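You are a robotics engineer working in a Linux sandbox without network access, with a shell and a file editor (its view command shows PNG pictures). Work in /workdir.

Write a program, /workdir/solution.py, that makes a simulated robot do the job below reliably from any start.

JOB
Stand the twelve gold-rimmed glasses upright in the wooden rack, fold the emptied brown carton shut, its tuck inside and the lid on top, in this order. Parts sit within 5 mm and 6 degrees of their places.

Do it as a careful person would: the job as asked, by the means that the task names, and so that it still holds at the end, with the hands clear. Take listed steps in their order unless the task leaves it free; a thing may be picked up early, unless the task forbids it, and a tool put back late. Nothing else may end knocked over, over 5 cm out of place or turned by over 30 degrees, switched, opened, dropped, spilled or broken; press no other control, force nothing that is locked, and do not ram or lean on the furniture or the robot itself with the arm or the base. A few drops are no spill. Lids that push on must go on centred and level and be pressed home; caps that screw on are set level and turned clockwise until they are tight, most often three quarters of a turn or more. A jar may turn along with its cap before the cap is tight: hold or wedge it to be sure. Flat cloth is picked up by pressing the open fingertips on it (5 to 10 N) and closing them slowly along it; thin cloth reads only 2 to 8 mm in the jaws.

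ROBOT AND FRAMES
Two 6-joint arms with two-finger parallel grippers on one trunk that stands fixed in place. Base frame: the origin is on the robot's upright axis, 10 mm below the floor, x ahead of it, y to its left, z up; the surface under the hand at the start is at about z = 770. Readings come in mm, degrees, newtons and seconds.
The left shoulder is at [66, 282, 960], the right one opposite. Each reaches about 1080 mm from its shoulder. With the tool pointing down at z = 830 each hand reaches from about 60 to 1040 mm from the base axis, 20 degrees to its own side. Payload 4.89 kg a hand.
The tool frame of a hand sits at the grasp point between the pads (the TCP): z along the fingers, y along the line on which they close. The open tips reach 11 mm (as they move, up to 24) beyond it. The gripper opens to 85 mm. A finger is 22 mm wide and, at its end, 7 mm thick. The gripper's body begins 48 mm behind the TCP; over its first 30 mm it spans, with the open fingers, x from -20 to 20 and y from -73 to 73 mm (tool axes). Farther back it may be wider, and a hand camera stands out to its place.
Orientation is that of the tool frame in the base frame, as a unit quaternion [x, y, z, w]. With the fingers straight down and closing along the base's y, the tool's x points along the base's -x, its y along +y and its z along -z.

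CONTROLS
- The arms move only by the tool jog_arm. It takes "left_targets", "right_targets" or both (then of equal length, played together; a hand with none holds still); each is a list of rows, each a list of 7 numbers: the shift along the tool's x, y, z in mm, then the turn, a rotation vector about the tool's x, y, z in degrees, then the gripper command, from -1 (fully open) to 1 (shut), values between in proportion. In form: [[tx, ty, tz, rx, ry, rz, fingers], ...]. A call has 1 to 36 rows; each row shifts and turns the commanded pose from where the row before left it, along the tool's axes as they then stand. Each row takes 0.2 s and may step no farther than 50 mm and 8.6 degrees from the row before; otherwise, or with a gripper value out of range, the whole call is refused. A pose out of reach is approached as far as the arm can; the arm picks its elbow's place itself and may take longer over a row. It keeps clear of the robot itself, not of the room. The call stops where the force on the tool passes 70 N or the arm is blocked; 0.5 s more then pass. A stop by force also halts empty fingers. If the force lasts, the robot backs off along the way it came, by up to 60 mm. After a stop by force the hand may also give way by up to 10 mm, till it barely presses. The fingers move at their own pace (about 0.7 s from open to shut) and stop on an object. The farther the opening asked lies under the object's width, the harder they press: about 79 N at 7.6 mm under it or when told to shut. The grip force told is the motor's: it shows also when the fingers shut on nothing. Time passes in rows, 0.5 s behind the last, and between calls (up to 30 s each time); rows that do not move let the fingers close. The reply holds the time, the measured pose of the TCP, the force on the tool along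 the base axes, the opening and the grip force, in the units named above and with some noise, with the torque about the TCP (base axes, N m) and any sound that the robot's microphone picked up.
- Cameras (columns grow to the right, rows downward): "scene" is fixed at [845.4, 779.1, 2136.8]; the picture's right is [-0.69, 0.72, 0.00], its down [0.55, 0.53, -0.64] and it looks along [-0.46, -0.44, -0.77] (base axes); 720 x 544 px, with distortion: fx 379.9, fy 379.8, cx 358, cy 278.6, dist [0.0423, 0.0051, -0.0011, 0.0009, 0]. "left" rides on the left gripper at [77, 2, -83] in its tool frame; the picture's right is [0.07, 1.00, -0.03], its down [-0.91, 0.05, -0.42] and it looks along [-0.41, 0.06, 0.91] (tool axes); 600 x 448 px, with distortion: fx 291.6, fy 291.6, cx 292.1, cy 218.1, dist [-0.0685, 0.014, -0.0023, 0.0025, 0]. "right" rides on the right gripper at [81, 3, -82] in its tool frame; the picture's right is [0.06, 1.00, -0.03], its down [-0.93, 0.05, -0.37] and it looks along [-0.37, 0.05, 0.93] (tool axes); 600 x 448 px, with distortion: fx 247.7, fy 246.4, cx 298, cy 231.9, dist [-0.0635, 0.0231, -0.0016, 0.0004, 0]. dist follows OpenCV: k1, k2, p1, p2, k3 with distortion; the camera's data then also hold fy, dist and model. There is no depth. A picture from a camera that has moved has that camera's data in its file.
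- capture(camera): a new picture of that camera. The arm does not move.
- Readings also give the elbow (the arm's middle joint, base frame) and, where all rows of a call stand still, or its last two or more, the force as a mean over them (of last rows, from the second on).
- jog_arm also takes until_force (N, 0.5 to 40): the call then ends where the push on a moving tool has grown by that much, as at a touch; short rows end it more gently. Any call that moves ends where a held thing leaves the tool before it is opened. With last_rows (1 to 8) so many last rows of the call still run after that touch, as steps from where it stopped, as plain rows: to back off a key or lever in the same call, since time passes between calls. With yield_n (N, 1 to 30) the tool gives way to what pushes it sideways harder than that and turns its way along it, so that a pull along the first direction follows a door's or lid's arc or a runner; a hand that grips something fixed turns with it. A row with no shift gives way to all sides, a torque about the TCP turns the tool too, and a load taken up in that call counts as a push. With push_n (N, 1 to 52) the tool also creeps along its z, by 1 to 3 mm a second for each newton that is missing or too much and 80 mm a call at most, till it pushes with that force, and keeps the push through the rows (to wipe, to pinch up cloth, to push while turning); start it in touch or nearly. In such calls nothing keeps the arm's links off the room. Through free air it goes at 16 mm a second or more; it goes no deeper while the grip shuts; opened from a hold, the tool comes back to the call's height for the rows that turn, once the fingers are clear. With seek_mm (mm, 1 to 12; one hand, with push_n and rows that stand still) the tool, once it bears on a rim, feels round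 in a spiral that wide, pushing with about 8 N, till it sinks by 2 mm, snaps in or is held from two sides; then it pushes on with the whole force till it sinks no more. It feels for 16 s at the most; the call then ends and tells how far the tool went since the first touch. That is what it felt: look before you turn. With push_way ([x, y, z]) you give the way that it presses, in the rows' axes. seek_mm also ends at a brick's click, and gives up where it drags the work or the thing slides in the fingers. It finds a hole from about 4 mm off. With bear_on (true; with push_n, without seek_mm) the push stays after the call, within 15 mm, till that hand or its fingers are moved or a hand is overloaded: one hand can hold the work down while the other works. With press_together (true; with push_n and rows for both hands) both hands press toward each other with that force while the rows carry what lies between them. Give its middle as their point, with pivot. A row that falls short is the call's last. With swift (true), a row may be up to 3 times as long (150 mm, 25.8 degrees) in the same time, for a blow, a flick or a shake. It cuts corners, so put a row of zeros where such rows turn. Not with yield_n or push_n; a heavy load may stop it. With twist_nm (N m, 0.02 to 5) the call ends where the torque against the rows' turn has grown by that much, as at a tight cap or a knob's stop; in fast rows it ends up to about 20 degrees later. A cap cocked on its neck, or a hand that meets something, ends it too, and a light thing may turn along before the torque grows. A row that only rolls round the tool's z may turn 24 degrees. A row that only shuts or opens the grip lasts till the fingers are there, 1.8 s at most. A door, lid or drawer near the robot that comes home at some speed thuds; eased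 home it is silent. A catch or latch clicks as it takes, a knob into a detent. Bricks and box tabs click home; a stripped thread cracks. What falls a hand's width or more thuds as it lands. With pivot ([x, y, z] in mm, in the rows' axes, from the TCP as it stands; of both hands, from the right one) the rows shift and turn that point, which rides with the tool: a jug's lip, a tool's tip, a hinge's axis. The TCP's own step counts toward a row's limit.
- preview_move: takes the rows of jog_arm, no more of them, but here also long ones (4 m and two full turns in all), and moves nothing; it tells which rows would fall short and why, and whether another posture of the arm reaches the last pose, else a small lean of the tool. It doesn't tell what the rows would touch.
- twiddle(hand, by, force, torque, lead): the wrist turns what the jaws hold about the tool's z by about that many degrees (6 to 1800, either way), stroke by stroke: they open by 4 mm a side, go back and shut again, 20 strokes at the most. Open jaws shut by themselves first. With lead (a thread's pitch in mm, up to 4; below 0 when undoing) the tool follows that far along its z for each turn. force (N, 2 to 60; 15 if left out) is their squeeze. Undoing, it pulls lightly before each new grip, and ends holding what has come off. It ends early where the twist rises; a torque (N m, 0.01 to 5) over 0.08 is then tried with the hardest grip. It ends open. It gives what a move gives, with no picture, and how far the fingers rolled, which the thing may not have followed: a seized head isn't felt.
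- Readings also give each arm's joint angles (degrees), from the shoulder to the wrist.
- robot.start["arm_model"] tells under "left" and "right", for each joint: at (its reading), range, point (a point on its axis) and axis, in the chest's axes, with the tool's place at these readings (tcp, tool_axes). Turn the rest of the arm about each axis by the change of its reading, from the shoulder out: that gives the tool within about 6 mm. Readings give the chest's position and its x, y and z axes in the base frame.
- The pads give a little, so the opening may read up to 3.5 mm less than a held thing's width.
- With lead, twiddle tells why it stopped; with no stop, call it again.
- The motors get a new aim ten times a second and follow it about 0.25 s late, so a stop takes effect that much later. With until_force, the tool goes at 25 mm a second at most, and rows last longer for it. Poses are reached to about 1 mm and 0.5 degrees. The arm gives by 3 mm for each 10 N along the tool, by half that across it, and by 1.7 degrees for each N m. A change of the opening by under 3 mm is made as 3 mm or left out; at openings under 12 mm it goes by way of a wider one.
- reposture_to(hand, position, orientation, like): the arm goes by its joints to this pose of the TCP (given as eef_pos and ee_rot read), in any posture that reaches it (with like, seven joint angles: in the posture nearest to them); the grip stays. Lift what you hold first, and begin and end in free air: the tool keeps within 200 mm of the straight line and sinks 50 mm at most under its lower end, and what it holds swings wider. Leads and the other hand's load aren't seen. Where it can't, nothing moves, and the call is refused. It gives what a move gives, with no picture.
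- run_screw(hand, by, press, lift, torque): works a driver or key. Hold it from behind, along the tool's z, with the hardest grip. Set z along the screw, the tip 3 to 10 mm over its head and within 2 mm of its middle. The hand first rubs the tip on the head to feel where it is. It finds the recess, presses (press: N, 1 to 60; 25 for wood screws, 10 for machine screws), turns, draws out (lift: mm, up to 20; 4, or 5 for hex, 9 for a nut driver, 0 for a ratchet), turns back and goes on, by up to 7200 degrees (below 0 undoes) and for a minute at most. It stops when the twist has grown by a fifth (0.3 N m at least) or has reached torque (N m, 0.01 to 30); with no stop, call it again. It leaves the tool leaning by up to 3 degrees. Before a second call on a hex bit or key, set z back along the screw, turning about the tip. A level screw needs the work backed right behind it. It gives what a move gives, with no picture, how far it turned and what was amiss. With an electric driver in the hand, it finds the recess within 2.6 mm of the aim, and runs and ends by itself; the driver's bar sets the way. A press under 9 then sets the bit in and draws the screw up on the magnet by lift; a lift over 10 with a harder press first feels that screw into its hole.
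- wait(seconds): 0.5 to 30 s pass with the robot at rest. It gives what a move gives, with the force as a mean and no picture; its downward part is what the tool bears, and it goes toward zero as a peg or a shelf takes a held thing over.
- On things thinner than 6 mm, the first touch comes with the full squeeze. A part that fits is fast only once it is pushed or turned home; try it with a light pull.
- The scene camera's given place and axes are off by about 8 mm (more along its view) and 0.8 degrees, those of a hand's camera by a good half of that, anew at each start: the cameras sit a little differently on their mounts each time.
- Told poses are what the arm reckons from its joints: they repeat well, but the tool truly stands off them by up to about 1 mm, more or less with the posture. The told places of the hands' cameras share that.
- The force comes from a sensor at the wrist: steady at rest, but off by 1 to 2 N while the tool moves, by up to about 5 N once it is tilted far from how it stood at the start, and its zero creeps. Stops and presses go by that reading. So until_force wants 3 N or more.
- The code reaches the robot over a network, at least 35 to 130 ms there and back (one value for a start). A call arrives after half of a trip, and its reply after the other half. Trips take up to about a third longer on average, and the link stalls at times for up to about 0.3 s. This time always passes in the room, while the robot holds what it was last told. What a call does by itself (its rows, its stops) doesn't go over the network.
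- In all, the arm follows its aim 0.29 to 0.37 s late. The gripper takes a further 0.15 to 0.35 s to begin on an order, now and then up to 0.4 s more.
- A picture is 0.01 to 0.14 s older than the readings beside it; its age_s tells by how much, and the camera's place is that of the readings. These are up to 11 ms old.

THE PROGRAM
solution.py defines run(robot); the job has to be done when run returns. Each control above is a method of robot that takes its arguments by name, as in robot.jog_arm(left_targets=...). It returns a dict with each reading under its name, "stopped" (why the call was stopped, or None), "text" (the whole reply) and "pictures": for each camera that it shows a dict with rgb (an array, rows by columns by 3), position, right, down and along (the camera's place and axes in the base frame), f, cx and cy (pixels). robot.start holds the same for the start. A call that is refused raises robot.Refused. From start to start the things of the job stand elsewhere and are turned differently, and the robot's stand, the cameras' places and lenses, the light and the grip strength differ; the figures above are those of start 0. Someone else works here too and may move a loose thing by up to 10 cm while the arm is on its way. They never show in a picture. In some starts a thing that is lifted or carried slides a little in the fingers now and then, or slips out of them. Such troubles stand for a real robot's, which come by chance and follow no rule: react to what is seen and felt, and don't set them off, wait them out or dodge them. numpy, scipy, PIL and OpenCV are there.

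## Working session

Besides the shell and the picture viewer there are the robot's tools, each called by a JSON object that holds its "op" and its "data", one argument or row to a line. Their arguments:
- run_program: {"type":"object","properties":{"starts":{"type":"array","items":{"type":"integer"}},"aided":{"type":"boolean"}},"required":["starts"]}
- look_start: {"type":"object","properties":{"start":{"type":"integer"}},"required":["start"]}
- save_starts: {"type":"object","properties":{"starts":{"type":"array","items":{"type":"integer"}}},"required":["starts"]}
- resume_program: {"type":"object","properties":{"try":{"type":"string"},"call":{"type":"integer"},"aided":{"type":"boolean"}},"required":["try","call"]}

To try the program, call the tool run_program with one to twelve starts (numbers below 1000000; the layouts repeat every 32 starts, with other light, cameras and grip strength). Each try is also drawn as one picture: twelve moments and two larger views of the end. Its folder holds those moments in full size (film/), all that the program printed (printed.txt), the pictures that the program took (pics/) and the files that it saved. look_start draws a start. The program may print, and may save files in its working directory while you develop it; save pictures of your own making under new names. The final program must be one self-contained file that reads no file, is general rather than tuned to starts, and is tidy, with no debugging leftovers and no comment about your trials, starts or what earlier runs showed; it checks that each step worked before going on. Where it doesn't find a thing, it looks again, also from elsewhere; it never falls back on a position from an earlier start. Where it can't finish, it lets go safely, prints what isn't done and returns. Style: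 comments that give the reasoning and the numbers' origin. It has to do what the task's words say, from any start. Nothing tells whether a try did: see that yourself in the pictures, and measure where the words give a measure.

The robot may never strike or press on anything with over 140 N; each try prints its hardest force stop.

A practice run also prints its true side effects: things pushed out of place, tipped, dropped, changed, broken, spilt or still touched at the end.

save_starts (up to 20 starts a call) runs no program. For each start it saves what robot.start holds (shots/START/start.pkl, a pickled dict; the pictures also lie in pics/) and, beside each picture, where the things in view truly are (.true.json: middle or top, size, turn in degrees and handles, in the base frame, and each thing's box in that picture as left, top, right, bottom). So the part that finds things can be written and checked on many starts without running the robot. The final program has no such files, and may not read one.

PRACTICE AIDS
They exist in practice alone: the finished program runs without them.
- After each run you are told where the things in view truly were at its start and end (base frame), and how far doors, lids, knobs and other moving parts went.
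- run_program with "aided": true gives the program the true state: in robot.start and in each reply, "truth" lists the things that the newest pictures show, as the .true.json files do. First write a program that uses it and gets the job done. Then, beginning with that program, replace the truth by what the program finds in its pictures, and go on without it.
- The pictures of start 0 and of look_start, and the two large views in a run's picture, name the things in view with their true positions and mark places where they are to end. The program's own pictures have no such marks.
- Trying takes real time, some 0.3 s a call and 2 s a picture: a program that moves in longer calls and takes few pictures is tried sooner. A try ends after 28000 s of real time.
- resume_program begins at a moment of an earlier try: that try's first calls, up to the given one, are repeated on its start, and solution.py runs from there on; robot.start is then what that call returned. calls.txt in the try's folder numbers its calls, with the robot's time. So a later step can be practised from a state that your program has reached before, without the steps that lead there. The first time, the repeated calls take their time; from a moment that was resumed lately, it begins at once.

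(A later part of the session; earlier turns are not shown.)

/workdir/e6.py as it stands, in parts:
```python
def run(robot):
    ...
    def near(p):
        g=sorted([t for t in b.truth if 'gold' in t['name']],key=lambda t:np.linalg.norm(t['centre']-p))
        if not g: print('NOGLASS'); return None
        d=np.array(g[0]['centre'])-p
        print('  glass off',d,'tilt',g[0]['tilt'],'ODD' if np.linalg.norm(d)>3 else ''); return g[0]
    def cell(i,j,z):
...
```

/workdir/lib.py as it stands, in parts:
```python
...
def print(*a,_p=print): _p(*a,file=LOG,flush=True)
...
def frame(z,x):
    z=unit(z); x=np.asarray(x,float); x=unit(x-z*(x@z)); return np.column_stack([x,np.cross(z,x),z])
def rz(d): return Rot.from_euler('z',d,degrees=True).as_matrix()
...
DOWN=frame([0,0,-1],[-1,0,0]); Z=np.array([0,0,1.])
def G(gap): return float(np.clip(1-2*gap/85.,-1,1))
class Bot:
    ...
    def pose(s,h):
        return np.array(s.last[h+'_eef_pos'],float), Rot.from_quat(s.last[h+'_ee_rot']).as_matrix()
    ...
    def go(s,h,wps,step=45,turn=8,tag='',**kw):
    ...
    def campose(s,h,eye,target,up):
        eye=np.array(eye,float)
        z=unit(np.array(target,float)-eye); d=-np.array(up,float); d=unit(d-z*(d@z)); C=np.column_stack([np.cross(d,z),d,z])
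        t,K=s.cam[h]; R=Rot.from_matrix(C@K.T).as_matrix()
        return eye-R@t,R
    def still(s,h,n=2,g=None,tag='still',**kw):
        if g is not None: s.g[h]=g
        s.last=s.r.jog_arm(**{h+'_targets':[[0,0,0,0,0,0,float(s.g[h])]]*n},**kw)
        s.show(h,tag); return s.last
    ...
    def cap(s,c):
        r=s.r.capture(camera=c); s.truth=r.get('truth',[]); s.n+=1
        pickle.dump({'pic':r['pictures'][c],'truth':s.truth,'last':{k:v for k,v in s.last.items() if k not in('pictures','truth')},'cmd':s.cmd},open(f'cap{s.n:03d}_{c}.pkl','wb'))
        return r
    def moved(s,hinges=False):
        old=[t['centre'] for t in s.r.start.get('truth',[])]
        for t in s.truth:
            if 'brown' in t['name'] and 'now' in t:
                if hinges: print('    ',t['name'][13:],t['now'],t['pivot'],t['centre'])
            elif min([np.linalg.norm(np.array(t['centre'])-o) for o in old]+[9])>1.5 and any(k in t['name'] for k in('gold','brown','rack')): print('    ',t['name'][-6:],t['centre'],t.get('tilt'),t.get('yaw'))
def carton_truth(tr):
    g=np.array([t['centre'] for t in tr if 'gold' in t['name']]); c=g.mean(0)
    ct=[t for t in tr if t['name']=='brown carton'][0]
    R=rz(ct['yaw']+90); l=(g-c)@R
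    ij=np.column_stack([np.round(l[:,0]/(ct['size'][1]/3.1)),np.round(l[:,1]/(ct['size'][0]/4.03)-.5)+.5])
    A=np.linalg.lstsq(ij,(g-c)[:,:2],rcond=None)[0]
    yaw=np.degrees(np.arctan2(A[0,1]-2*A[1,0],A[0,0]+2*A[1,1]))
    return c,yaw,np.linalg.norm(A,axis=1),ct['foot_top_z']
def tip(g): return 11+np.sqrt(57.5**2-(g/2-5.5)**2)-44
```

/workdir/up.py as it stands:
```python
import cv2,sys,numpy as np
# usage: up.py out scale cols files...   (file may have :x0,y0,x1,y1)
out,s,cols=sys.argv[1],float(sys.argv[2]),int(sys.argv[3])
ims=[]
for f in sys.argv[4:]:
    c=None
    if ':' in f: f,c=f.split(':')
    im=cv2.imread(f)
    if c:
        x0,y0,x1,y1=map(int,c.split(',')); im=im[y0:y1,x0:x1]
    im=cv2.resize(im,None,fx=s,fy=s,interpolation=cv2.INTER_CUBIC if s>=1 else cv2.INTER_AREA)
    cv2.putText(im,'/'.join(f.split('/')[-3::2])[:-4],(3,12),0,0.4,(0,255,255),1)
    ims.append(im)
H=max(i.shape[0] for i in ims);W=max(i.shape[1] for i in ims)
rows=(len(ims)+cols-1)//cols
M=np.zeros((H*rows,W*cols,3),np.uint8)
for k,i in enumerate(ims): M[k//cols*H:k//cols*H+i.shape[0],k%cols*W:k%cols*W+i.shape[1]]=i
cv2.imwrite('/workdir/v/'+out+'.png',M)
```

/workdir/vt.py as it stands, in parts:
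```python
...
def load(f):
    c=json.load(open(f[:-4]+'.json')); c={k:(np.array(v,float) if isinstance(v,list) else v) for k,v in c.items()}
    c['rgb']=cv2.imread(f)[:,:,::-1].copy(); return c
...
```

{"op": "run_program", "data": {
  "starts": [0],
  "aided": true
}}

```text
start 0: the program ran to its end; ended at 259 s after 183 calls; force stops 0; side effects: none; picture: runs/008_start0/film.png
truly, at the start (base frame, mm): wooden glass rack middle [694.0, -105.0, 778.0], turned -74.0 degrees; gold-rimmed shot glass middle [853.0, 236.0, 803.0], turned -93.0 degrees; gold-rimmed shot glass middle [850.0, 185.0, 803.0], turned -93.0 degrees; gold-rimmed shot glass middle [848.0, 134.0, 803.0], turned -93.0 degrees; gold-rimmed shot glass middle [845.0, 82.0, 803.0], turned -93.0 degrees; gold-rimmed shot glass middle [800.0, 239.0, 803.0], turned -93.0 degrees; gold-rimmed shot glass middle [798.0, 188.0, 803.0], turned -93.0 degrees; gold-rimmed shot glass middle [795.0, 136.0, 803.0], turned -93.0 degrees; gold-rimmed shot glass middle [792.0, 85.0, 803.0], turned -93.0 degrees; gold-rimmed shot glass middle [748.0, 242.0, 803.0], turned -93.0 degrees; gold-rimmed shot glass middle [745.0, 190.0, 803.0], turned -93.0 degrees; gold-rimmed shot glass middle [742.0, 139.0, 803.0], turned -93.0 degrees; gold-rimmed shot glass middle [739.0, 88.0, 803.0], turned -93.0 degrees; brown carton middle [796.0, 162.0, 802.0], turned -93.0 degrees; kitchen scale tare button middle [664.0, 374.0, 789.0], slid to -0.0 (shut 0.0, open 2.0); brown carton slotted tuck middle [604.0, 172.0, 782.0], turned to 40.0 degrees (shut 0.0, open 80.0)
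truly, at the end (base frame, mm): wooden glass rack middle [694.0, -105.0, 778.0], turned -74.0 degrees; gold-rimmed shot glass middle [853.0, 236.0, 803.0], turned -93.0 degrees; gold-rimmed shot glass middle [852.0, 186.0, 803.0], turned -94.0 degrees; gold-rimmed shot glass middle [848.0, 133.0, 803.0], turned -93.0 degrees; gold-rimmed shot glass middle [846.0, 83.0, 803.0], turned -94.0 degrees; gold-rimmed shot glass middle [802.0, 240.0, 803.0], turned -94.0 degrees; gold-rimmed shot glass middle [798.0, 187.0, 803.0], turned -93.0 degrees; gold-rimmed shot glass middle [797.0, 137.0, 803.0], turned -94.0 degrees; gold-rimmed shot glass middle [792.0, 85.0, 803.0], turned -93.0 degrees; gold-rimmed shot glass middle [748.0, 242.0, 803.0], turned -93.0 degrees; gold-rimmed shot glass middle [745.0, 190.0, 803.0], turned -93.0 degrees; gold-rimmed shot glass middle [742.0, 139.0, 803.0], turned -93.0 degrees; gold-rimmed shot glass middle [739.0, 88.0, 803.0], turned -93.0 degrees; brown carton middle [796.0, 162.0, 802.0], turned -93.0 degrees; brown carton lid middle [933.0, 155.0, 885.0], turned to 60.1 degrees (shut 0.0, open 100.0); brown carton back wall middle [900.0, 156.0, 797.0], turned to 40.4 degrees (shut 0.0, open 90.0)
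truly, parts that move: kitchen scale tare button slides from 0 (shut) to 2 (open) mm: -0 at the start, -0 to -0 on the way, -0 at the end; brown carton slotted tuck turns from 0 (shut) to 80 (open) degrees: 40 at the start, 40 to 40 on the way, 40 at the end; brown carton front wall turns from 0 (shut) to 90 (open) degrees: 90 at the start, 90 to 90 on the way, 90 at the end; brown carton lid turns from 0 (shut) to 100 (open) degrees: 60 at the start, 60 to 60.1 on the way, 60.1 at the end; brown carton back wall turns from 0 (shut) to 90 (open) degrees: 40.1 at the start, 40.1 to 40.4 on the way, 40.4 at the end; brown carton top flap turns from 0 (shut) to 100 (open) degrees: 87.1 at the start, 87.1 to 87.3 on the way, 87.3 at the end; spare carton top flap turns from 0 (shut) to 100 (open) degrees: -0 at the start, -0 to -0 on the way, -0 at the end
```

```bash
cd /workdir; D=$(ls -d runs/* | tail -1); grep -v "^go\|^still\|^CAP" $D/log.txt | tr '\n' ';' | sed 's/FLIP/\nFLIP/g; s/UP/\nUP/g; s/  */ /g; s/glass off//g'; echo; grep "stopped" $D/log.txt | grep -v "as much as" | cut -c1-300; grep still $D/log.txt | sed 's/.*gap//' | tr '\n' ';'
```

```text
[12.3, 29.0, 0.0, 82.5, 130.8, 94.1, 11.7];[17.7, 48.4, 0.0, 43.9, 89.6, 109.7, 98.2];[15.1, 53.7, 0.0, 32.2, 78.8, 97.0, -44.4];[26.7, 33.8, 0.0, 84.2, 130.3, 123.2, -112.1];[17.1, 20.8, 0.0, 97.7, 137.3, 95.8, 16.3];[24.5, 34.8, 0.0, 69.8, 99.5, 109.3, 105.5];[20.5, 46.6, 0.0, 48.8, 87.8, 96.4, -39.0];[37.9, 34.2, 0.0, 87.2, 126.3, 124.7, -98.5];
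FLIP 2 0 (2, 2);depth 7.795254153332621;  [ 1.51 2.51 -32.2 ] tilt 180 ODD;  [269. 68. -96.] tilt 180 ODD;LOST; glass [846.0, 84.0, 803.0] 180 -94.0;
FLIP 2 2 (2, 1);depth 8.595254153332576;  [ 1.64 1.94 -35.8 ] tilt 180 ODD;  [269. 68. -96.] tilt 180 ODD;LOST; glass [852.0, 186.0, 803.0] 180 -94.0; glass [846.0, 84.0, 803.0] 180 -94.0;
FLIP 1 1 (2, 0);depth 8.495254153332553;  [ 2.72 1.57 -36.5 ] tilt 180 ODD;  [269. 68. -96.] tilt 180 ODD;LOST; glass [852.0, 186.0, 803.0] 180 -94.0; glass [797.0, 137.0, 803.0] 180 -94.0;
FLIP 1 3 (1, 1);depth 7.695254153332598;  [ 1.55 1.2 -33.6 ] tilt 180 ODD;  [269. 68. -96.] tilt 180 ODD;LOST; glass [852.0, 186.0, 803.0] 180 -94.0; glass [802.0, 240.0, 803.0] 180 -94.0; glass [797.0, 137.0, 803.0] 180 -94.0;
FLIP 0 0 (1, 0);depth -55.3047458466674;  [ -7.3 -16.41 -81.1 ] tilt 180 ODD;  [269. 68. -96.] tilt 180 ODD;LOST; glass [852.0, 186.0, 803.0] 180 -94.0; glass [802.0, 240.0, 803.0] 180 -94.0; glass [797.0, 137.0, 803.0] 180 -94.0;
FLIP 0 2 (0, 0);depth -92.20474584666738;  [ -4.07 -9.48 -44.9 ] tilt 180 ODD;  [269. 68. -96.] tilt 180 ODD;LOST; glass [852.0, 186.0, 803.0] 180 -94.0; glass [802.0, 240.0, 803.0] 180 -94.0; glass [797.0, 137.0, 803.0] 180 -94.0;
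UP 2 1 (0, 1);  [47.67 -6.92 82.6 ] tilt 180 ODD;  [ 96.16 239.99 -21.75] tilt 180 ODD;sunk 60.45436715153721;  [ 96.16 239.99 -5.75] tilt 180 ODD;
UP 2 3 (1, 2);  [69.9 15.51 62.3 ] tilt 0 ODD;  [ 53.56 163.14 -21.75] tilt 180 ODD;sunk 97.55436715153712;  [ 53.56 163.14 -5.75] tilt 180 ODD;
UP 1 0 (2, 3);  [61.15 64.7 -3.2 ] tilt 180 ODD;  [ 10.96 86.29 -21.75] tilt 180 ODD;sunk -10.645632848462924;  [10.96 86.29 -5.75] tilt 180 ODD;
UP 1 2 (0, 2);  [220.48 38.53 128.1 ] tilt 180 ODD;  [113.29 180.26 -21.75] tilt 180 ODD;sunk 52.75436715153717;  [113.29 180.26 -5.75] tilt 180 ODD;
UP 0 1 (1, 3);  [145.96 53.86 42.9 ] tilt 180 ODD;  [ 70.69 103.41 -21.75] tilt 180 ODD;sunk -33.445632848462765;  [ 70.69 103.41 -5.75] tilt 180 ODD;
UP 0 3 (0, 3);  [240.69 -2.01 122.5 ] tilt 180 ODD;  [130.41 120.54 -21.75] tilt 180 ODD;sunk 15.35436715153719;  [130.41 120.54 -5.75] tilt 180 ODD; glass [852.0, 186.0, 803.0] 180 -94.0; glass [802.0, 240.0, 803.0] 180 -94.0; glass [797.0, 137.0, 803.0] 180 -94.0; lid 60.1 [922.0, 155.0, 823.0] [933.0, 155.0, 885.0]; back wall 40.4 [878.0, 158.0, 771.0] [900.0, 156.0, 797.0];
go l t 45.1 [837.5  76.8 883. ] e [0. 0. 0.] [0. 0. 0.] F [0.1, 0.8, -0.4] gap 31.2 0.0 stopped in row 3 (left hand): the held thing left the tool; the commanded pose is now the measured one {'stopped in row 3 (left hand)': 'the held thing left the tool; the commanded pose is now the measured one'}
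go l t 63.8 [843.7 179.4 885.8] e [0. 0. 0.] [0. 0. 0.] F [-0.1, 0.7, -0.2] gap 31.2 0.2 stopped in row 4 (left hand): the held thing left the tool; the commanded pose is now the measured one {'stopped in row 4 (left hand)': 'the held thing left the tool; the commanded pose is now the measured one'}
go l t 82.9 [788.5 131.  886.6] e [0. 0. 0.] [0. 0. 0.] F [0.1, 0.6, -0.5] gap 31.2 0.0 stopped in row 4 (left hand): the held thing left the tool; the commanded pose is now the measured one {'stopped in row 4 (left hand)': 'the held thing left the tool; the commanded pose is now the measured one'}
go l t 101.7 [793.9 233.5 884.5] e [0. 0. 0.] [0. 0. 0.] F [-0.2, 1.0, -0.6] gap 31.2 0.0 stopped in row 3 (left hand): the held thing left the tool; the commanded pose is now the measured one {'stopped in row 3 (left hand)': 'the held thing left the tool; the commanded pose is now the measured one'
go l t 153.4 [759.7  40.1 893.4] e [0. 0. 0.] [0. 0. 0.] F [0.9, 1.3, -0.6] gap 18.2 0.1 stopped in row 6 (left hand): the arm was blocked (forearm on something outside); the commanded pose is now the measured one {'the left forearm leant on something, up to 39 N': '', 'stops so far': 1, 'stopped in
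 34.6 15.6  ; 35.3 22.9  ; 35.7 24.3  ; 35.0 20.0  ; 31.9 0.0  ; 31.9 0.0  ; 18.2 0.1  ; 0.0 58.5  {'stops so far': 1}; 17.9 0.0  {'stops so far': 1}; 0.0 63.3  {'stops so far': 1}; 17.9 0.0  {'stops so far': 1}; 0.0 63.0  {'stops so far': 1}; 17.9 0.0  {'stops so far': 1}; 0.0 63.4  {'stops so far': 1}; 17.9 0.0  {'stops so far': 1}; 0.0 63.3  {'stops so far': 1}; 17.9 0.1  {'stops so far': 1}; 0.0 63.8  {'stops so far': 1};
```

```bash
cd /workdir; D=runs/008_start0; grep -A14 "FLIP 2 0" $D/log.txt | cut -c1-170;  grep -A4 "FLIP 0 0" $D/log.txt | cut -c1-270; python3 - <<'E'
import pickle,cv2,numpy as np,glob
o=[]
for n in (11,12,13,14):
    d=pickle.load(open(glob.glob(f'/workdir/runs/008_start0/cap{n:03d}*')[0],'rb')); o.append(cv2.resize(d['pic']['rgb'][:,:,::-1],(600,448)))
cv2.imwrite('/workdir/v/a.png',np.vstack([np.hstack(o[:2]),np.hstack(o[2:])]))
for n in range(11,36):
    d=pickle.load(open(glob.glob(f'/workdir/runs/008_start0/cap{n:03d}*')[0],'rb')); 
    if n%2: print(n,d['last']['left_joint angles'],d['last']['right_joint angles'])
E
```

```text
FLIP 2 0 (2, 2)
go l t 38.9 [837.8  76.3 894. ] e [-0.81 -0.43  0.4 ] [-0.   0.3  0.2] F [0.0, 0.9, 0.3] gap 43.3 0.1  
CAP 11 left over
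go l t 40.0 [837.5  77.  861.9] e [-1.11  0.27  0.3 ] [-0.   0.3  0.2] F [0.2, 0.6, 0.6] gap 43.3 0.1  
go l t 42.3 [837.9  77.5 850.8] e [-0.71  0.77  0.  ] [0.  0.2 0.1] F [0.4, 1.9, 0.0] gap 43.3 0.1 stopped in row 7 (left hand): the force on the tool changed by as much 
depth 7.795254153332621
still l t 43.9 [837.9  76.9 852.7] e [-0.71  0.17  1.9 ] [0.  0.2 0.2] F [-0.03, 1.09, 1.97] gap 34.6 15.6  
go l t 45.1 [837.5  76.8 883. ] e [0. 0. 0.] [0. 0. 0.] F [0.1, 0.8, -0.4] gap 31.2 0.0 stopped in row 3 (left hand): the held thing left the tool; the commanded pose is 
CAP 12 left lifted
  glass off [  1.51   2.51 -32.2 ] tilt 180 ODD
go l t 49.4 [469.1  68.5 890.8] e [0.14 0.73 0.3 ] [ 0.4 -0.1  0.2] F [2.1, -0.1, -0.5] gap 31.2 0.0  
go r t 51.1 [555.5 -86.7 955.8] e [ 85.5  -30.93   7.39] [-31.2   7.8 -74. ] F [-1.1, -0.9, 0.2] gap 60.4 0.0  {'right hand out of reach, approached as far as the arm can
CAP 13 right offer
  glass off [269.  68. -96.] tilt 180 ODD
LOST
FLIP 0 0 (1, 0)
go l t 114.3 [703.2  80.7 915.9] e [-29.91  -1.65  22.3 ] [-11.7   5.3   3.7] F [0.4, 0.8, 0.1] gap 43.3 0.0  {'left hand out of reach, approached as far as the arm can': 'row 14 (row 14: the arm would meet the other arm; short by 12.0 mm and 5.0 degrees)'}
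CAP 27 left over
go l t 115.4 [703.3  81.  913.9] e [-29.81  -1.35  52.3 ] [-11.7   5.3   3.7] F [0.4, 0.3, -0.1] gap 43.3 0.1  {'left hand out of reach, approached as far as the arm can': 'row 1 (row 1: the arm would meet the other arm; short by 31.0 mm and 0.0 degrees)'}
go l t 117.6 [703.3  81.  913.9] e [-29.81  -1.35  65.83] [-11.7   5.3   3.7] F [0.3, 0.4, 0.1] gap 43.3 0.0  
11 [25.4, 53.7, 0.0, 64.1, 139.3, 130.4, -121.6] [26.6, 12.7, 0.0, 112.0, 142.0, 103.9, -175.2]
13 [-0.1, 21.6, 0.0, 135.7, 157.3, 25.4, -89.9] [26.8, 13.8, 0.0, 112.7, 147.2, 104.4, -175.2]
15 [17.9, 48.6, 0.0, 75.9, 152.2, 127.3, -130.8] [26.3, 18.0, 0.0, 77.4, 66.2, 96.0, -166.5]
17 [-0.1, 21.7, 0.0, 135.5, 156.8, 25.1, -90.2] [26.8, 13.7, 0.0, 112.7, 147.2, 104.2, -175.4]
19 [23.1, 45.4, 0.0, 81.2, 150.3, 129.7, -124.5] [26.4, 18.2, 0.0, 77.3, 66.1, 96.1, -166.4]
21 [-0.1, 21.8, 0.0, 135.4, 156.8, 25.0, -90.5] [26.9, 13.7, 0.0, 112.5, 146.6, 104.6, -175.2]
23 [14.8, 41.6, 0.0, 90.4, 161.4, 125.7, -134.1] [26.4, 18.1, 0.0, 77.4, 66.1, 96.0, -166.6]
25 [-0.3, 21.6, 0.0, 135.4, 156.1, 24.9, -90.8] [26.9, 13.7, 0.0, 112.8, 147.1, 104.3, -175.2]
27 [26.7, 35.4, 0.0, 88.1, 139.4, 119.9, -110.9] [26.3, 18.0, 0.0, 77.4, 66.3, 95.9, -166.6]
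29 [25.2, 29.7, 0.0, 84.6, 131.1, 119.4, -112.5] [26.8, 13.7, 0.0, 112.7, 147.1, 104.1, -175.4]
31 [25.2, 29.7, 0.0, 84.6, 131.1, 119.4, -112.5] [26.4, 18.1, 0.0, 77.3, 66.1, 96.1, -166.6]
33 [25.2, 29.7, 0.0, 84.5, 131.0, 119.4, -112.5] [26.8, 13.7, 0.0, 112.7, 147.0, 104.0, -175.4]
35 [33.8, 90.3, 0.0, 3.8, 159.9, 155.1, -89.7] [36.9, 6.0, 0.0, 83.9, 60.0, 90.9, -157.5]
```

View /workdir/v/a.png

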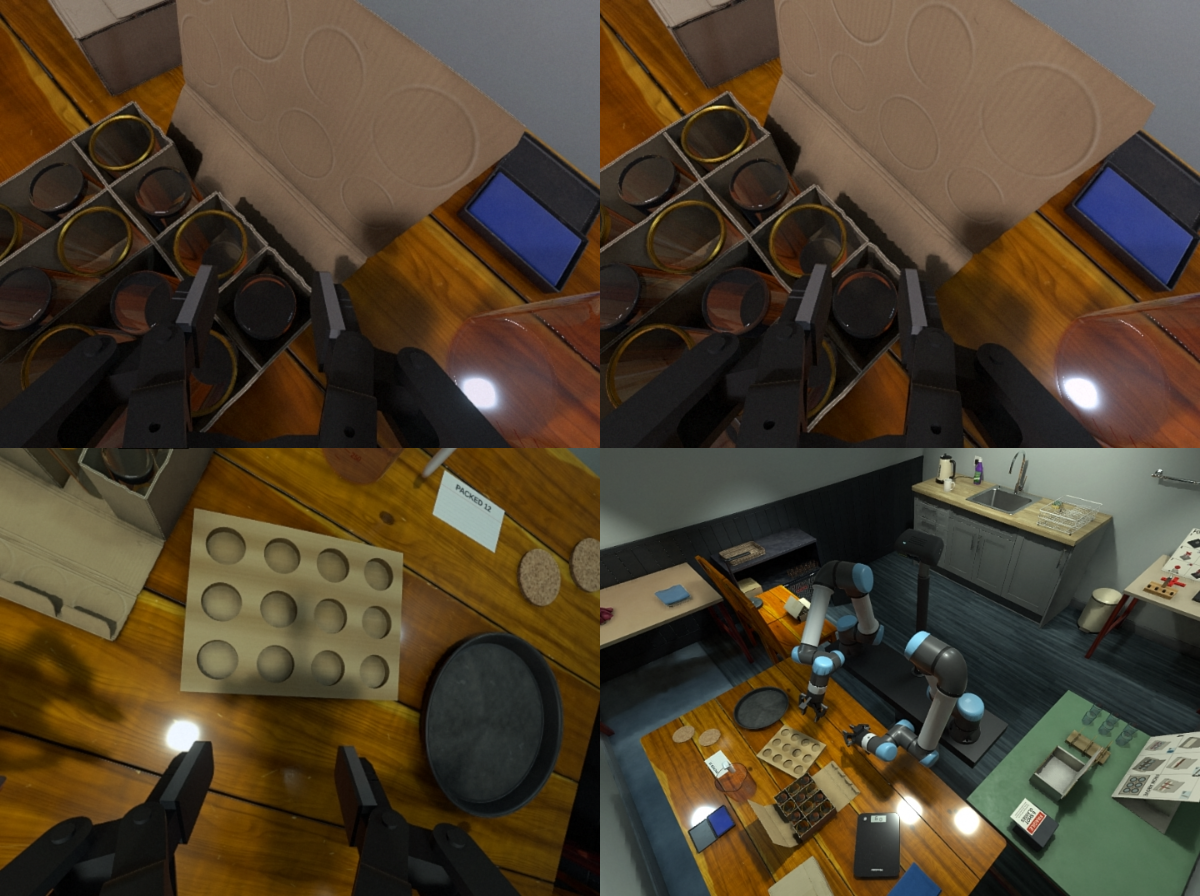

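```bash
cd /workdir; cat > e7.py <<'E'
def run(robot):
    b=Bot(robot); h='left'
    c,yaw,pitch,(z0,z1)=carton_truth(robot.start['truth']); z1=834.6
    def cell(i,j,z): return np.array([*(c+rz(yaw)@[pitch[0]*(i-1),pitch[1]*(j-1.5),0])[:2],z])
    b.go('right',[([450,-350,1050],DOWN)])
    d=rz(yaw+44)@[1,0,0]; R=frame(d-Z,d+Z); n=np.cross(Z,d)
    off=R@[-11,0,tip(39)]
    b.go(h,[([650,250,1000],rz(-60)@DOWN,G(43)),(cell(2,0,z1+60)-off,R)])
    for (i,j),gap,dx,dmax in [((2,0),43,0,12),((2,0),40,0,13),((2,2),40,2,13),((1,1),40,-2,13),((1,3),40,0,8),((0,0),40,2,8),((0,2),40,-2,8),((1,3),40,0,10)]:
        b.go(h,[(cell(i,j,z1+15)-off+d*dx,R,G(gap+6)),(cell(i,j,z1+3)-off+d*dx,R)]); b.still(h,1,G(gap)); f0=np.array(b.still(h,3)['left_mean force']); o=[]
        for dep in range(3,dmax+1):
            b.go(h,[(cell(i,j,z1-dep)-off+d*dx,R)]); f=b.last['left_force']-f0
            o.append([z1-(b.pose(h)[0]+off)[2],f@d,f@n,f[2]])
            if f[2]>5: break
        print('RES',i,j,'gap',b.last['left_finger_gap'],'dx',dx,' '.join('%.1f:(%.0f %.0f %.0f)'%tuple(x) for x in o))
        b.still(h,1,G(33)); print('RES grip',b.last['left_finger_gap'],b.last['left_grasp_force'],b.last['left_force']-f0)
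        p=b.cmd[h][0]
        b.go(h,[(p+[0,0,15],R)],step=5); b.cap(h)
        print('RES lift',b.last['left_finger_gap'],b.last['left_grasp_force'],[(np.round((np.array(t['centre'])-cell(i,j,803))@np.column_stack([d,n,Z]),1),t['tilt']) for t in b.truth if np.linalg.norm(t['centre']-cell(i,j,803))<25 and 'gold' in t['name']],[t['centre'] for t in b.truth if t['name']=='brown carton'])
        b.go(h,[(p+[0,0,1],R)],step=5); b.still(h,1,G(42)); b.go(h,[(p+[0,0,25],R)],step=10)
E
cat lib.py e7.py > solution.py
```

```text
(no output)
```

{"op": "run_program", "data": {
  "starts": [0],
  "aided": true
}}

```text
start 0: the program ran to its end; ended at 171 s after 141 calls; force stops 0; side effects: none; picture: runs/009_start0/film.png
truly, at the start (base frame, mm): wooden glass rack middle [694.0, -105.0, 778.0], turned -74.0 degrees; gold-rimmed shot glass middle [853.0, 236.0, 803.0], turned -93.0 degrees; gold-rimmed shot glass middle [850.0, 185.0, 803.0], turned -93.0 degrees; gold-rimmed shot glass middle [848.0, 134.0, 803.0], turned -93.0 degrees; gold-rimmed shot glass middle [845.0, 82.0, 803.0], turned -93.0 degrees; gold-rimmed shot glass middle [800.0, 239.0, 803.0], turned -93.0 degrees; gold-rimmed shot glass middle [798.0, 188.0, 803.0], turned -93.0 degrees; gold-rimmed shot glass middle [795.0, 136.0, 803.0], turned -93.0 degrees; gold-rimmed shot glass middle [792.0, 85.0, 803.0], turned -93.0 degrees; gold-rimmed shot glass middle [748.0, 242.0, 803.0], turned -93.0 degrees; gold-rimmed shot glass middle [745.0, 190.0, 803.0], turned -93.0 degrees; gold-rimmed shot glass middle [742.0, 139.0, 803.0], turned -93.0 degrees; gold-rimmed shot glass middle [739.0, 88.0, 803.0], turned -93.0 degrees; brown carton middle [796.0, 162.0,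 802.0], turned -93.0 degrees; kitchen scale tare button middle [664.0, 374.0, 789.0], slid to -0.0 (shut 0.0, open 2.0); brown carton slotted tuck middle [604.0, 172.0, 782.0], turned to 40.0 degrees (shut 0.0, open 80.0)
truly, at the end (base frame, mm): wooden glass rack middle [694.0, -105.0, 778.0], turned -74.0 degrees; gold-rimmed shot glass middle [855.0, 234.0, 803.0], turned -93.0 degrees; gold-rimmed shot glass middle [852.0, 183.0, 803.0], turned -94.0 degrees; gold-rimmed shot glass middle [849.0, 131.0, 803.0], turned -93.0 degrees; gold-rimmed shot glass middle [846.0, 81.0, 803.0], turned -93.0 degrees; gold-rimmed shot glass middle [801.0, 239.0, 803.0], turned -92.0 degrees; gold-rimmed shot glass middle [799.0, 186.0, 803.0], turned -93.0 degrees; gold-rimmed shot glass middle [796.0, 136.0, 803.0], turned -94.0 degrees; gold-rimmed shot glass middle [793.0, 83.0, 803.0], turned -93.0 degrees; gold-rimmed shot glass middle [750.0, 240.0, 803.0], turned -93.0 degrees; gold-rimmed shot glass middle [745.0, 190.0, 803.0], turned -93.0 degrees; gold-rimmed shot glass middle [744.0, 137.0, 803.0], turned -93.0 degrees; gold-rimmed shot glass middle [740.0, 86.0, 803.0], turned -98.0 degrees; brown carton middle [798.0, 160.0, 802.0], turned -93.0 degrees; brown carton back wall middle [902.0, 154.0, 797.0], turned to 41.9 degrees (shut 0.0, open 90.0); brown carton lid middle [938.0, 152.0, 883.0], turned to 60.5 degrees (shut 0.0, open 100.0)
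truly, parts that move: kitchen scale tare button slides from 0 (shut) to 2 (open) mm: -0 at the start, -0 to -0 on the way, -0 at the end; brown carton slotted tuck turns from 0 (shut) to 80 (open) degrees: 40 at the start, 40 to 40 on the way, 40 at the end; brown carton lid turns from 0 (shut) to 100 (open) degrees: 60 at the start, 60 to 60.5 on the way, 60.5 at the end; brown carton back wall turns from 0 (shut) to 90 (open) degrees: 40.1 at the start, 40.1 to 41.9 on the way, 41.9 at the end; brown carton front wall turns from 0 (shut) to 90 (open) degrees: 90 at the start, 90 to 90 on the way, 90 at the end; brown carton top flap turns from 0 (shut) to 100 (open) degrees: 88.1 at the start, 88.1 to 88.4 on the way, 88.4 at the end
```

```bash
cd /workdir; D=$(ls -d runs/* | tail -1); grep RES $D/log.txt | sed 's/-0 /0 /g; s/(0 0 0)//g; s/(0 0 -0)//g'
```

```text
RES 2 0 gap 43.3 dx 0 3.4: 4.3: 5.4: 6.4: 7.2:(1 0 1) 7.7:(1 0 2) 8.2:(1 1 2) 9.0:(1 1 4) 9.0:(1 1 5) 9.1:(1 1 7)
RES grip 38.0 36.9 [0.66 1.23 5.09]
RES lift 38.0 38.0 [(array([-0.8,  0.4, 12. ]), 180)] [[796.0, 162.0, 802.0]]
RES 2 0 gap 40.3 dx 0 3.3: 4.4: 5.6: 6.5: 7.5: 8.4: 8.5: 9.6:(-1 0 1) 9.8:(-1 0 2) 9.9:(0 0 4) 10.0:(0 1 6)
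RES grip 37.6 32.3 [-1.38 -0.77  6.07]
RES lift 37.6 32.3 [(array([-0. , -0.2, 12. ]), 180)] [[797.0, 161.0, 802.0]]
RES 2 2 gap 40.3 dx 2 3.1: 4.1: 5.3: 6.3: 6.8:(0 0 1) 7.2:(-2 0 2) 8.2:(-1 -1 3) 8.7:(-2 -1 4) 9.2:(-1 -1 3) 9.7:(-2 0 4) 10.8:(-2 1 5)
RES grip 38.4 39.7 [-1.36 -1.25  6.48]
RES lift 38.4 39.5 [(array([ 0.6, -0.3, 13. ]), 180)] [[797.0, 162.0, 802.0]]
RES 1 1 gap 39.9 dx -2 3.1: 4.3: 5.2: 5.5: 6.5: 7.6:(0 0 1) 8.2:(0 1 2) 8.7:(1 1 4) 8.7:(0 1 5)
RES grip 36.1 17.3 [0.69 0.09 4.56]
RES lift 36.1 17.3 [(array([ 0.5,  0.4, 13. ]), 180)] [[797.0, 162.0, 802.0]]
RES 1 3 gap 39.9 dx 0 3.0: 4.0: 5.0: 5.7: 6.8: 7.6:(0 0 1)
RES grip 35.7 11.9 [ 0.36 -0.26  1.28]
RES lift 23.2 0.0 [(array([ 0.5, -0.4,  0. ]), 180)] [[798.0, 160.0, 802.0]]
RES 0 0 gap 39.9 dx 2 3.1: 4.3: 5.3:(-1 0 0) 6.5: 7.2:(0 0 1) 7.7:(0 0 1)
RES grip 36.1 15.1 [0.11 0.6  2.45]
RES lift 31.2 0.0 [(array([-0.8, -0.3,  0. ]), 180)] [[798.0, 160.0, 802.0]]
RES 0 2 gap 40.3 dx -2 2.9: 4.1:(0 1 0) 5.0:(-1 0 0) 6.2:(-1 0 0) 6.8:(-1 0 1) 7.3:(0 -1 1)
RES grip 35.3 18.4 [-0.28 -0.73  2.47]
RES lift 31.9 0.1 [(array([-0.9, -1.2,  0. ]), 180)] [[797.0, 159.0, 802.0]]
RES 1 3 gap 40.3 dx 0 3.2:(0 0 1) 4.3: 4.7: 6.2: 6.6:(0 0 1) 7.4:(0 0 1) 7.9:(0 0 2) 9.0:(-1 -1 3)
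RES grip 36.9 29.7 [ 0.08 -0.18  2.86]
RES lift 31.9 0.1 [(array([ 0.5, -0.4,  0. ]), 180)] [[798.0, 160.0, 802.0]]
```

```bash
cd /workdir; cat > e8.py <<'E'
def run(robot):
    b=Bot(robot); h='left'
    c,yaw,pitch,(z0,z1)=carton_truth(robot.start['truth']); z1=834.6
    def cell(i,j,z): return np.array([*(c+rz(yaw)@[pitch[0]*(i-1),pitch[1]*(j-1.5),0])[:2],z])
    b.go('right',[([450,-300,1050],DOWN)])
    d=rz(yaw+44)@[1,0,0]; R=frame(d-Z,d+Z); n=np.cross(Z,d)
    off=R@[-11,0,tip(39)]
    b.go(h,[([650,250,1000],rz(-60)@DOWN,G(41)),(cell(2,2,z1+60)-off,R),(cell(2,2,z1+3)-off,R)])
    b.go(h,[(cell(2,2,z1-13)-off,R)],step=3); b.still(h,1,G(32)); p=b.pose(h)[0]
    b.go(h,[(p+[0,0,80],R)],step=10)
    S=np.array([500,50,z0]); rel=p-cell(2,2,771.2)
    b.go(h,[(S+rel+[0,0,80],R),(S+rel+[0,0,8],R)]); b.go(h,[(S+rel,R)],step=3); b.still(h,1,G(50)); b.go(h,[(S+rel+[0,0,60],R),(S+[0,0,130],rz(-90)@DOWN)])
    b.go('right',[b.campose('right',S+[0,-140,75],S+[0,0,25],Z)][:0]+[([480,-200,950],rz(-60)@DOWN),b.campose('right',S+[0,-170,135],S+[0,0,55],Z)])
    b.cap('right'); b.moved()
    g=[t for t in b.truth if 'gold' in t['name'] and t['centre'][0]<600][0]; S[:2]=g['centre'][:2]; top=z0+63.3
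    RD=rz(-90)@DOWN
    for dep in (1,2,3,4,5,6,8,12,20,30):
        b.go(h,[(np.r_[S[:2],top-dep+tip(38)],RD,G(46))]); b.still(h,1,G(33+dep*.12)); print('RES vert',round(top-b.pose(h)[0][2]+tip(38),1),b.last['left_finger_gap'],b.last['left_grasp_force'],b.last['left_force'][2])
        if dep==5: b.cap('right')
        b.still(h,1,G(46))
    b.go(h,[(np.r_[S[:2],top+40],RD),(np.r_[S[:2],top+30],RD,G(10))]); b.still(h,3)
    for z in range(27,19,-1):
        b.go(h,[(np.r_[S[:2],top+z],RD)]); print('RES touch',round(b.pose(h)[0][2]-top,1),b.last['left_force'][2])
    b.go(h,[(np.r_[S[:2],top+60],RD,G(46))])
    R=frame([0,1,-1],[0,1,1]); off=R@[-11,0,tip(39)]
    b.go('right',[([480,-300,1000],rz(-60)@DOWN)])
    b.go(h,[(np.r_[S[:2],top+20]-off,R)])
    for dep in (4,6,7,8,9,10,12):
        b.go(h,[(np.r_[S[:2],top-dep]-off,R,G(46))]); b.still(h,1,G(33)); print('RES corner',round(top-(b.pose(h)[0]+off)[2],1),b.last['left_finger_gap'],b.last['left_grasp_force'],b.last['left_force'][2])
        b.still(h,1,G(46))
    b.go(h,[(np.r_[S[:2],top+20]-off,R),(np.r_[S[:2],top+8]-off,R,G(10))]); b.still(h,3); off=R@[-11,0,tip(10)]
    for z in range(2,-7,-1):
        b.go(h,[(np.r_[S[:2],top+z]-off,R)]); print('RES touch45',round((b.pose(h)[0]+off)[2]-top,1),b.last['left_force'][2])
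    b.go(h,[(np.r_[S[:2],top+40]-off,R)])
E
cat lib.py e8.py > solution.py
```

```text
(no output)
```

{"op": "run_program", "data": {
  "starts": [0],
  "aided": true
}}

```text
start 0: the program crashed; ended at 27 s after 11 calls; force stops 0; side effects: none; picture: runs/010_start0/film.png
truly, at the start (base frame, mm): wooden glass rack middle [694.0, -105.0, 778.0], turned -74.0 degrees; gold-rimmed shot glass middle [853.0, 236.0, 803.0], turned -93.0 degrees; gold-rimmed shot glass middle [850.0, 185.0, 803.0], turned -93.0 degrees; gold-rimmed shot glass middle [848.0, 134.0, 803.0], turned -93.0 degrees; gold-rimmed shot glass middle [845.0, 82.0, 803.0], turned -93.0 degrees; gold-rimmed shot glass middle [800.0, 239.0, 803.0], turned -93.0 degrees; gold-rimmed shot glass middle [798.0, 188.0, 803.0], turned -93.0 degrees; gold-rimmed shot glass middle [795.0, 136.0, 803.0], turned -93.0 degrees; gold-rimmed shot glass middle [792.0, 85.0, 803.0], turned -93.0 degrees; gold-rimmed shot glass middle [748.0, 242.0, 803.0], turned -93.0 degrees; gold-rimmed shot glass middle [745.0, 190.0, 803.0], turned -93.0 degrees; gold-rimmed shot glass middle [742.0, 139.0, 803.0], turned -93.0 degrees; gold-rimmed shot glass middle [739.0, 88.0, 803.0], turned -93.0 degrees; brown carton middle [796.0, 162.0, 802.0], turned -93.0 degrees; kitchen scale tare button middle [664.0, 374.0, 789.0], slid to -0.0 (shut 0.0, open 2.0); brown carton slotted tuck middle [604.0, 172.0, 782.0], turned to 40.0 degrees (shut 0.0, open 80.0)
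truly, at the end (base frame, mm): 
truly, parts that move: kitchen scale tare button slides from 0 (shut) to 2 (open) mm: -0 at the start, -0 to -0 on the way, -0 at the end; brown carton slotted tuck turns from 0 (shut) to 80 (open) degrees: 40 at the start, 40 to 40 on the way, 40 at the end; brown carton back wall turns from 0 (shut) to 90 (open) degrees: 40.1 at the start, 40.1 to 40.2 on the way, 40.2 at the end; brown carton lid turns from 0 (shut) to 100 (open) degrees: 60 at the start, 60 to 60 on the way, 60 at the end; brown carton top flap turns from 0 (shut) to 100 (open) degrees: 87.1 at the start, 87.1 to 87.1 on the way, 87.1 at the end
Traceback (most recent call last):
  File "solution.py", line 96, in run
    g=[t for t in b.truth if 'gold' in t['name'] and t['centre'][0]<600][0]; S[:2]=g['centre'][:2]; top=z0+63.3
      ~~~~~~~~~~~~~~~~~~~~~~~~~~~~~~~~~~~~~~~~~~~~~~~~~~~~~~~~~~~~~~~~~~^^^
IndexError: list index out of range
```

```bash
cd /workdir; D=$(ls -d runs/* | tail -1); grep "RES\|glass\|reach" $D/log.txt | cut -c1-250| sed 's/RES//' | tr '\n' ';'; python3 up.py a 3 2 $(ls $D/pics/*.png | tail -n 2 | sed 's/$/:190,110,410,330/')
```

```text
(no output)
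```

View /workdir/v/a.png

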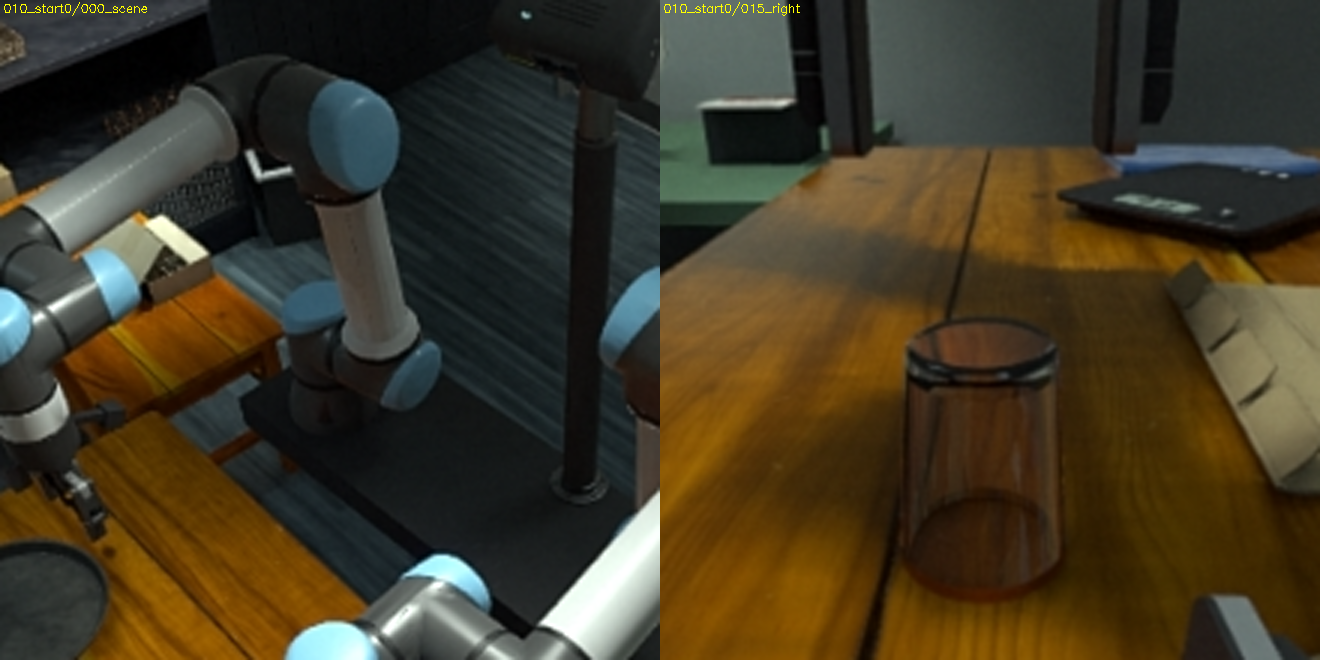

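```bash
cd /workdir; python3 - <<'E'
s=open('e8.py').read().split('\n')
i=[k for k,l in enumerate(s) if 'RD=rz(-90)' in l][0]
open('e8b.py','w').write("def run(robot):\n    b=Bot(robot); h='left'; S=np.array([500,50,769.]); top=769.2+63.3\n"+'\n'.join(s[i:]))
import pickle
print([(t['name'],t['centre']) for t in pickle.load(open('runs/010_start0/cap001_right.pkl','rb'))['truth']][:4])
E
cat lib.py e8b.py > solution.py; cat runs/010_start0/log.txt | cut -c1-150
```

```text
[]
go r t 1.6 [ 449.8 -299.6 1050.5] e [-0.2  0.4  0.5] [ 0.1 -0.1  0. ] F [0.0, -0.4, -0.1] gap 85.1 0.0  
go l t 6.8 [843.7 179.5 861.4] e [-0.38  0.1  -0.08] [ 0.1 -0.   0. ] F [0.4, 0.4, 0.1] gap 40.7 0.1  
go l t 8.8 [844.  179.9 849.2] e [-0.08  0.5   3.72] [ 0.  -0.5  0.1] F [-0.7, 2.7, 8.1] gap 40.7 0.0  
still l t 10.4 [843.8 179.6 848.3] e [-0.28  0.2   2.82] [ 0.1 -0.4  0.4] F [0.02, 2.14, 7.11] gap 38.0 44.9  
go l t 13.0 [843.9 179.5 928.4] e [ 0.1 -0.1  0.1] [0.2 0.1 0.2] F [0.2, 0.7, -1.0] gap 38.0 45.5  
go l t 16.0 [493.5  44.7 853.6] e [ 0.06 -0.04 -0.5 ] [ 0.2 -0.1  0. ] F [-0.2, 0.7, -0.4] gap 38.0 44.5  
go l t 17.4 [493.7  44.7 847. ] e [ 0.26 -0.04  0.9 ] [ 0.1 -0.3  0.1] F [-0.5, 1.7, 3.6] gap 38.0 45.4  
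still l t 18.8 [493.5  44.8 845.9] e [ 0.06  0.06 -0.2 ] [-0.2  0.1  0.1] F [-0.08, 1.23, 1.47] gap 50.5 0.0  
go l t 21.8 [500.   50.  898.4] e [ 0.   0.  -0.6] [ 0.1 -0.1 -0.2] F [0.1, 0.1, 0.1] gap 50.5 0.0  
go r t 27.0 [489.5 -44.  818.5] e [-0.11  0.02 -0.15] [ 0.   0.1 -0.1] F [-0.1, -3.2, 0.4] gap 85.1 0.0  
```

{"op": "resume_program", "data": {
  "try": "runs/010_start0",
  "call": 11,
  "aided": true
}}

```text
start 0: the program ran to its end; ended at 126 s after 77 calls; force stops 0; side effects: none; picture: runs/011_start0/film.png
truly, at the start (base frame, mm): wooden glass rack middle [694.0, -105.0, 778.0], turned -74.0 degrees; gold-rimmed shot glass middle [853.0, 236.0, 803.0], turned -93.0 degrees; gold-rimmed shot glass middle [850.0, 185.0, 803.0], turned -93.0 degrees; gold-rimmed shot glass middle [848.0, 134.0, 803.0], turned -93.0 degrees; gold-rimmed shot glass middle [845.0, 82.0, 803.0], turned -93.0 degrees; gold-rimmed shot glass middle [800.0, 239.0, 803.0], turned -93.0 degrees; gold-rimmed shot glass middle [798.0, 188.0, 803.0], turned -93.0 degrees; gold-rimmed shot glass middle [795.0, 136.0, 803.0], turned -93.0 degrees; gold-rimmed shot glass middle [792.0, 85.0, 803.0], turned -93.0 degrees; gold-rimmed shot glass middle [748.0, 242.0, 803.0], turned -93.0 degrees; gold-rimmed shot glass middle [745.0, 190.0, 803.0], turned -93.0 degrees; gold-rimmed shot glass middle [742.0, 139.0, 803.0], turned -93.0 degrees; gold-rimmed shot glass middle [739.0, 88.0, 803.0], turned -93.0 degrees; brown carton middle [796.0, 162.0, 802.0], turned -93.0 degrees; kitchen scale tare button middle [664.0, 374.0, 789.0], slid to -0.0 (shut 0.0, open 2.0); brown carton slotted tuck middle [604.0, 172.0, 782.0], turned to 40.0 degrees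 (shut 0.0, open 80.0)
truly, at the end (base frame, mm): 
truly, parts that move: kitchen scale tare button slides from 0 (shut) to 2 (open) mm: -0 at the start, -0 to -0 on the way, -0 at the end; brown carton slotted tuck turns from 0 (shut) to 80 (open) degrees: 40 at the start, 40 to 40 on the way, 40 at the end; brown carton back wall turns from 0 (shut) to 90 (open) degrees: 40.1 at the start, 40.1 to 40.2 on the way, 40.2 at the end; brown carton lid turns from 0 (shut) to 100 (open) degrees: 60 at the start, 60 to 60 on the way, 60 at the end; brown carton top flap turns from 0 (shut) to 100 (open) degrees: 87.1 at the start, 87.1 to 87.1 on the way, 87.1 at the end
```

```bash
cd /workdir; D=$(ls -d runs/* | tail -1); grep "RES\|glass\|reach" $D/log.txt | cut -c1-250| sed 's/RES//' | tr '\n' ';'; python3 up.py a 3 2 $(ls $D/pics/*.png | tail -n 1 | sed 's/$/:190,110,410,330/')
```

```text
 vert 0.9 33.4 0.1 0.6; vert 1.9 33.4 0.1 0.4; vert 2.9 33.4 0.2 0.7; vert 3.9 33.4 0.0 0.6; vert 4.9 33.8 2.9 0.6; vert 5.7 35.0 3.6 0.3; vert 7.8 36.5 20.4 0.4; vert 11.8 38.4 30.5 0.7; vert 19.8 39.5 30.3 0.3; vert 29.8 40.7 30.7 0.5; touch 27.2 0.6; touch 26.2 0.3; touch 25.3 0.4; touch 24.1 0.5; touch 23.7 2.0; touch 23.7 5.2; touch 23.7 5.3; touch 23.7 7.8; corner 3.3 33.1 2.1 1.7; corner 3.9 33.1 46.6 10.3; corner 5.8 35.0 18.8 3.5; corner 7.6 35.7 16.8 2.2; corner 7.9 36.1 17.8 2.3; corner 10.1 37.6 30.8 0.5; corner 12.1 38.4 38.0 0.9; touch45 2.2 0.4; touch45 1.2 0.9; touch45 0.1 0.7; touch45 -0.2 2.9; touch45 -0.2 4.1; touch45 -0.3 7.1; touch45 -0.3 9.8; touch45 -0.4 12.8; touch45 -0.4 15.8;
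```

```bash
cd /workdir; cat > e9.py <<'E'
def run(robot):
    b=Bot(robot); h='left'
    c,yaw,pitch,(z0,z1)=carton_truth(robot.start['truth']); sc=pitch[1]/51.3; z1=(c[2]+63.3*sc/2+z1+z0+65.35*sc)/3
    def cell(i,j,z): return np.array([*(c+rz(yaw)@[pitch[0]*(i-1),pitch[1]*(j-1.5),0])[:2],z])
    d=rz(yaw-44)@[1,0,0]; R=frame(d-Z,d+Z); n=np.cross(Z,d); B=np.column_stack([d,n,Z])
    off=R@[-11,0,tip(39)]; W=39*sc
    b.go(h,[([650,250,1000],rz(60)@DOWN,G(W+4)),(cell(2,0,z1+60)-off,R),(cell(2,0,z1+5)-off,R)])
    f0=np.array(b.last['left_force'])
    b.go(h,[(cell(2,0,z1-5)-off,R)],step=4); b.still(h,1,G(W+0.3))
    def st(t): print('RES',t,'d/sc %.1f'%((z1-(b.pose(h)[0]+off)[2])/sc),'gap/sc %.1f'%(b.last['left_finger_gap']/sc),b.last['left_grasp_force'],((b.last['left_force']-f0)@B).round(0),'STOP' if b.last['stopped'] else '')
    p=cell(2,0,z1-11*sc-4)-off
    print('RES sc',round(sc,3))
    b.go(h,[(p,R)],step=3); st('push')
    b.go(h,[(p+1.5*v,R) for v in (d,d,-d,-d,n,n,-n,-n,0*d)]); st('wig'); zb=b.pose(h)[0][2]
    for back in (None,1,2,3):
        if back is not None: b.go(h,[(np.r_[p[:2],zb+back],R)],step=5)
        b.still(h,1,G(W-6)); st('grip')
        b.go(h,[(p+[0,0,22],R)],step=8); b.still(h,8); st('held')
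        if b.last['left_grasp_force']<3: break
        b.go(h,[(np.r_[p[:2],zb+(back or 0)+.5],R)],step=6); b.still(h,1,G(W+1))
    b.go(h,[(p+[0,0,60],R)])
E
cat lib.py e9.py > solution.py
```

```text
(no output)
```

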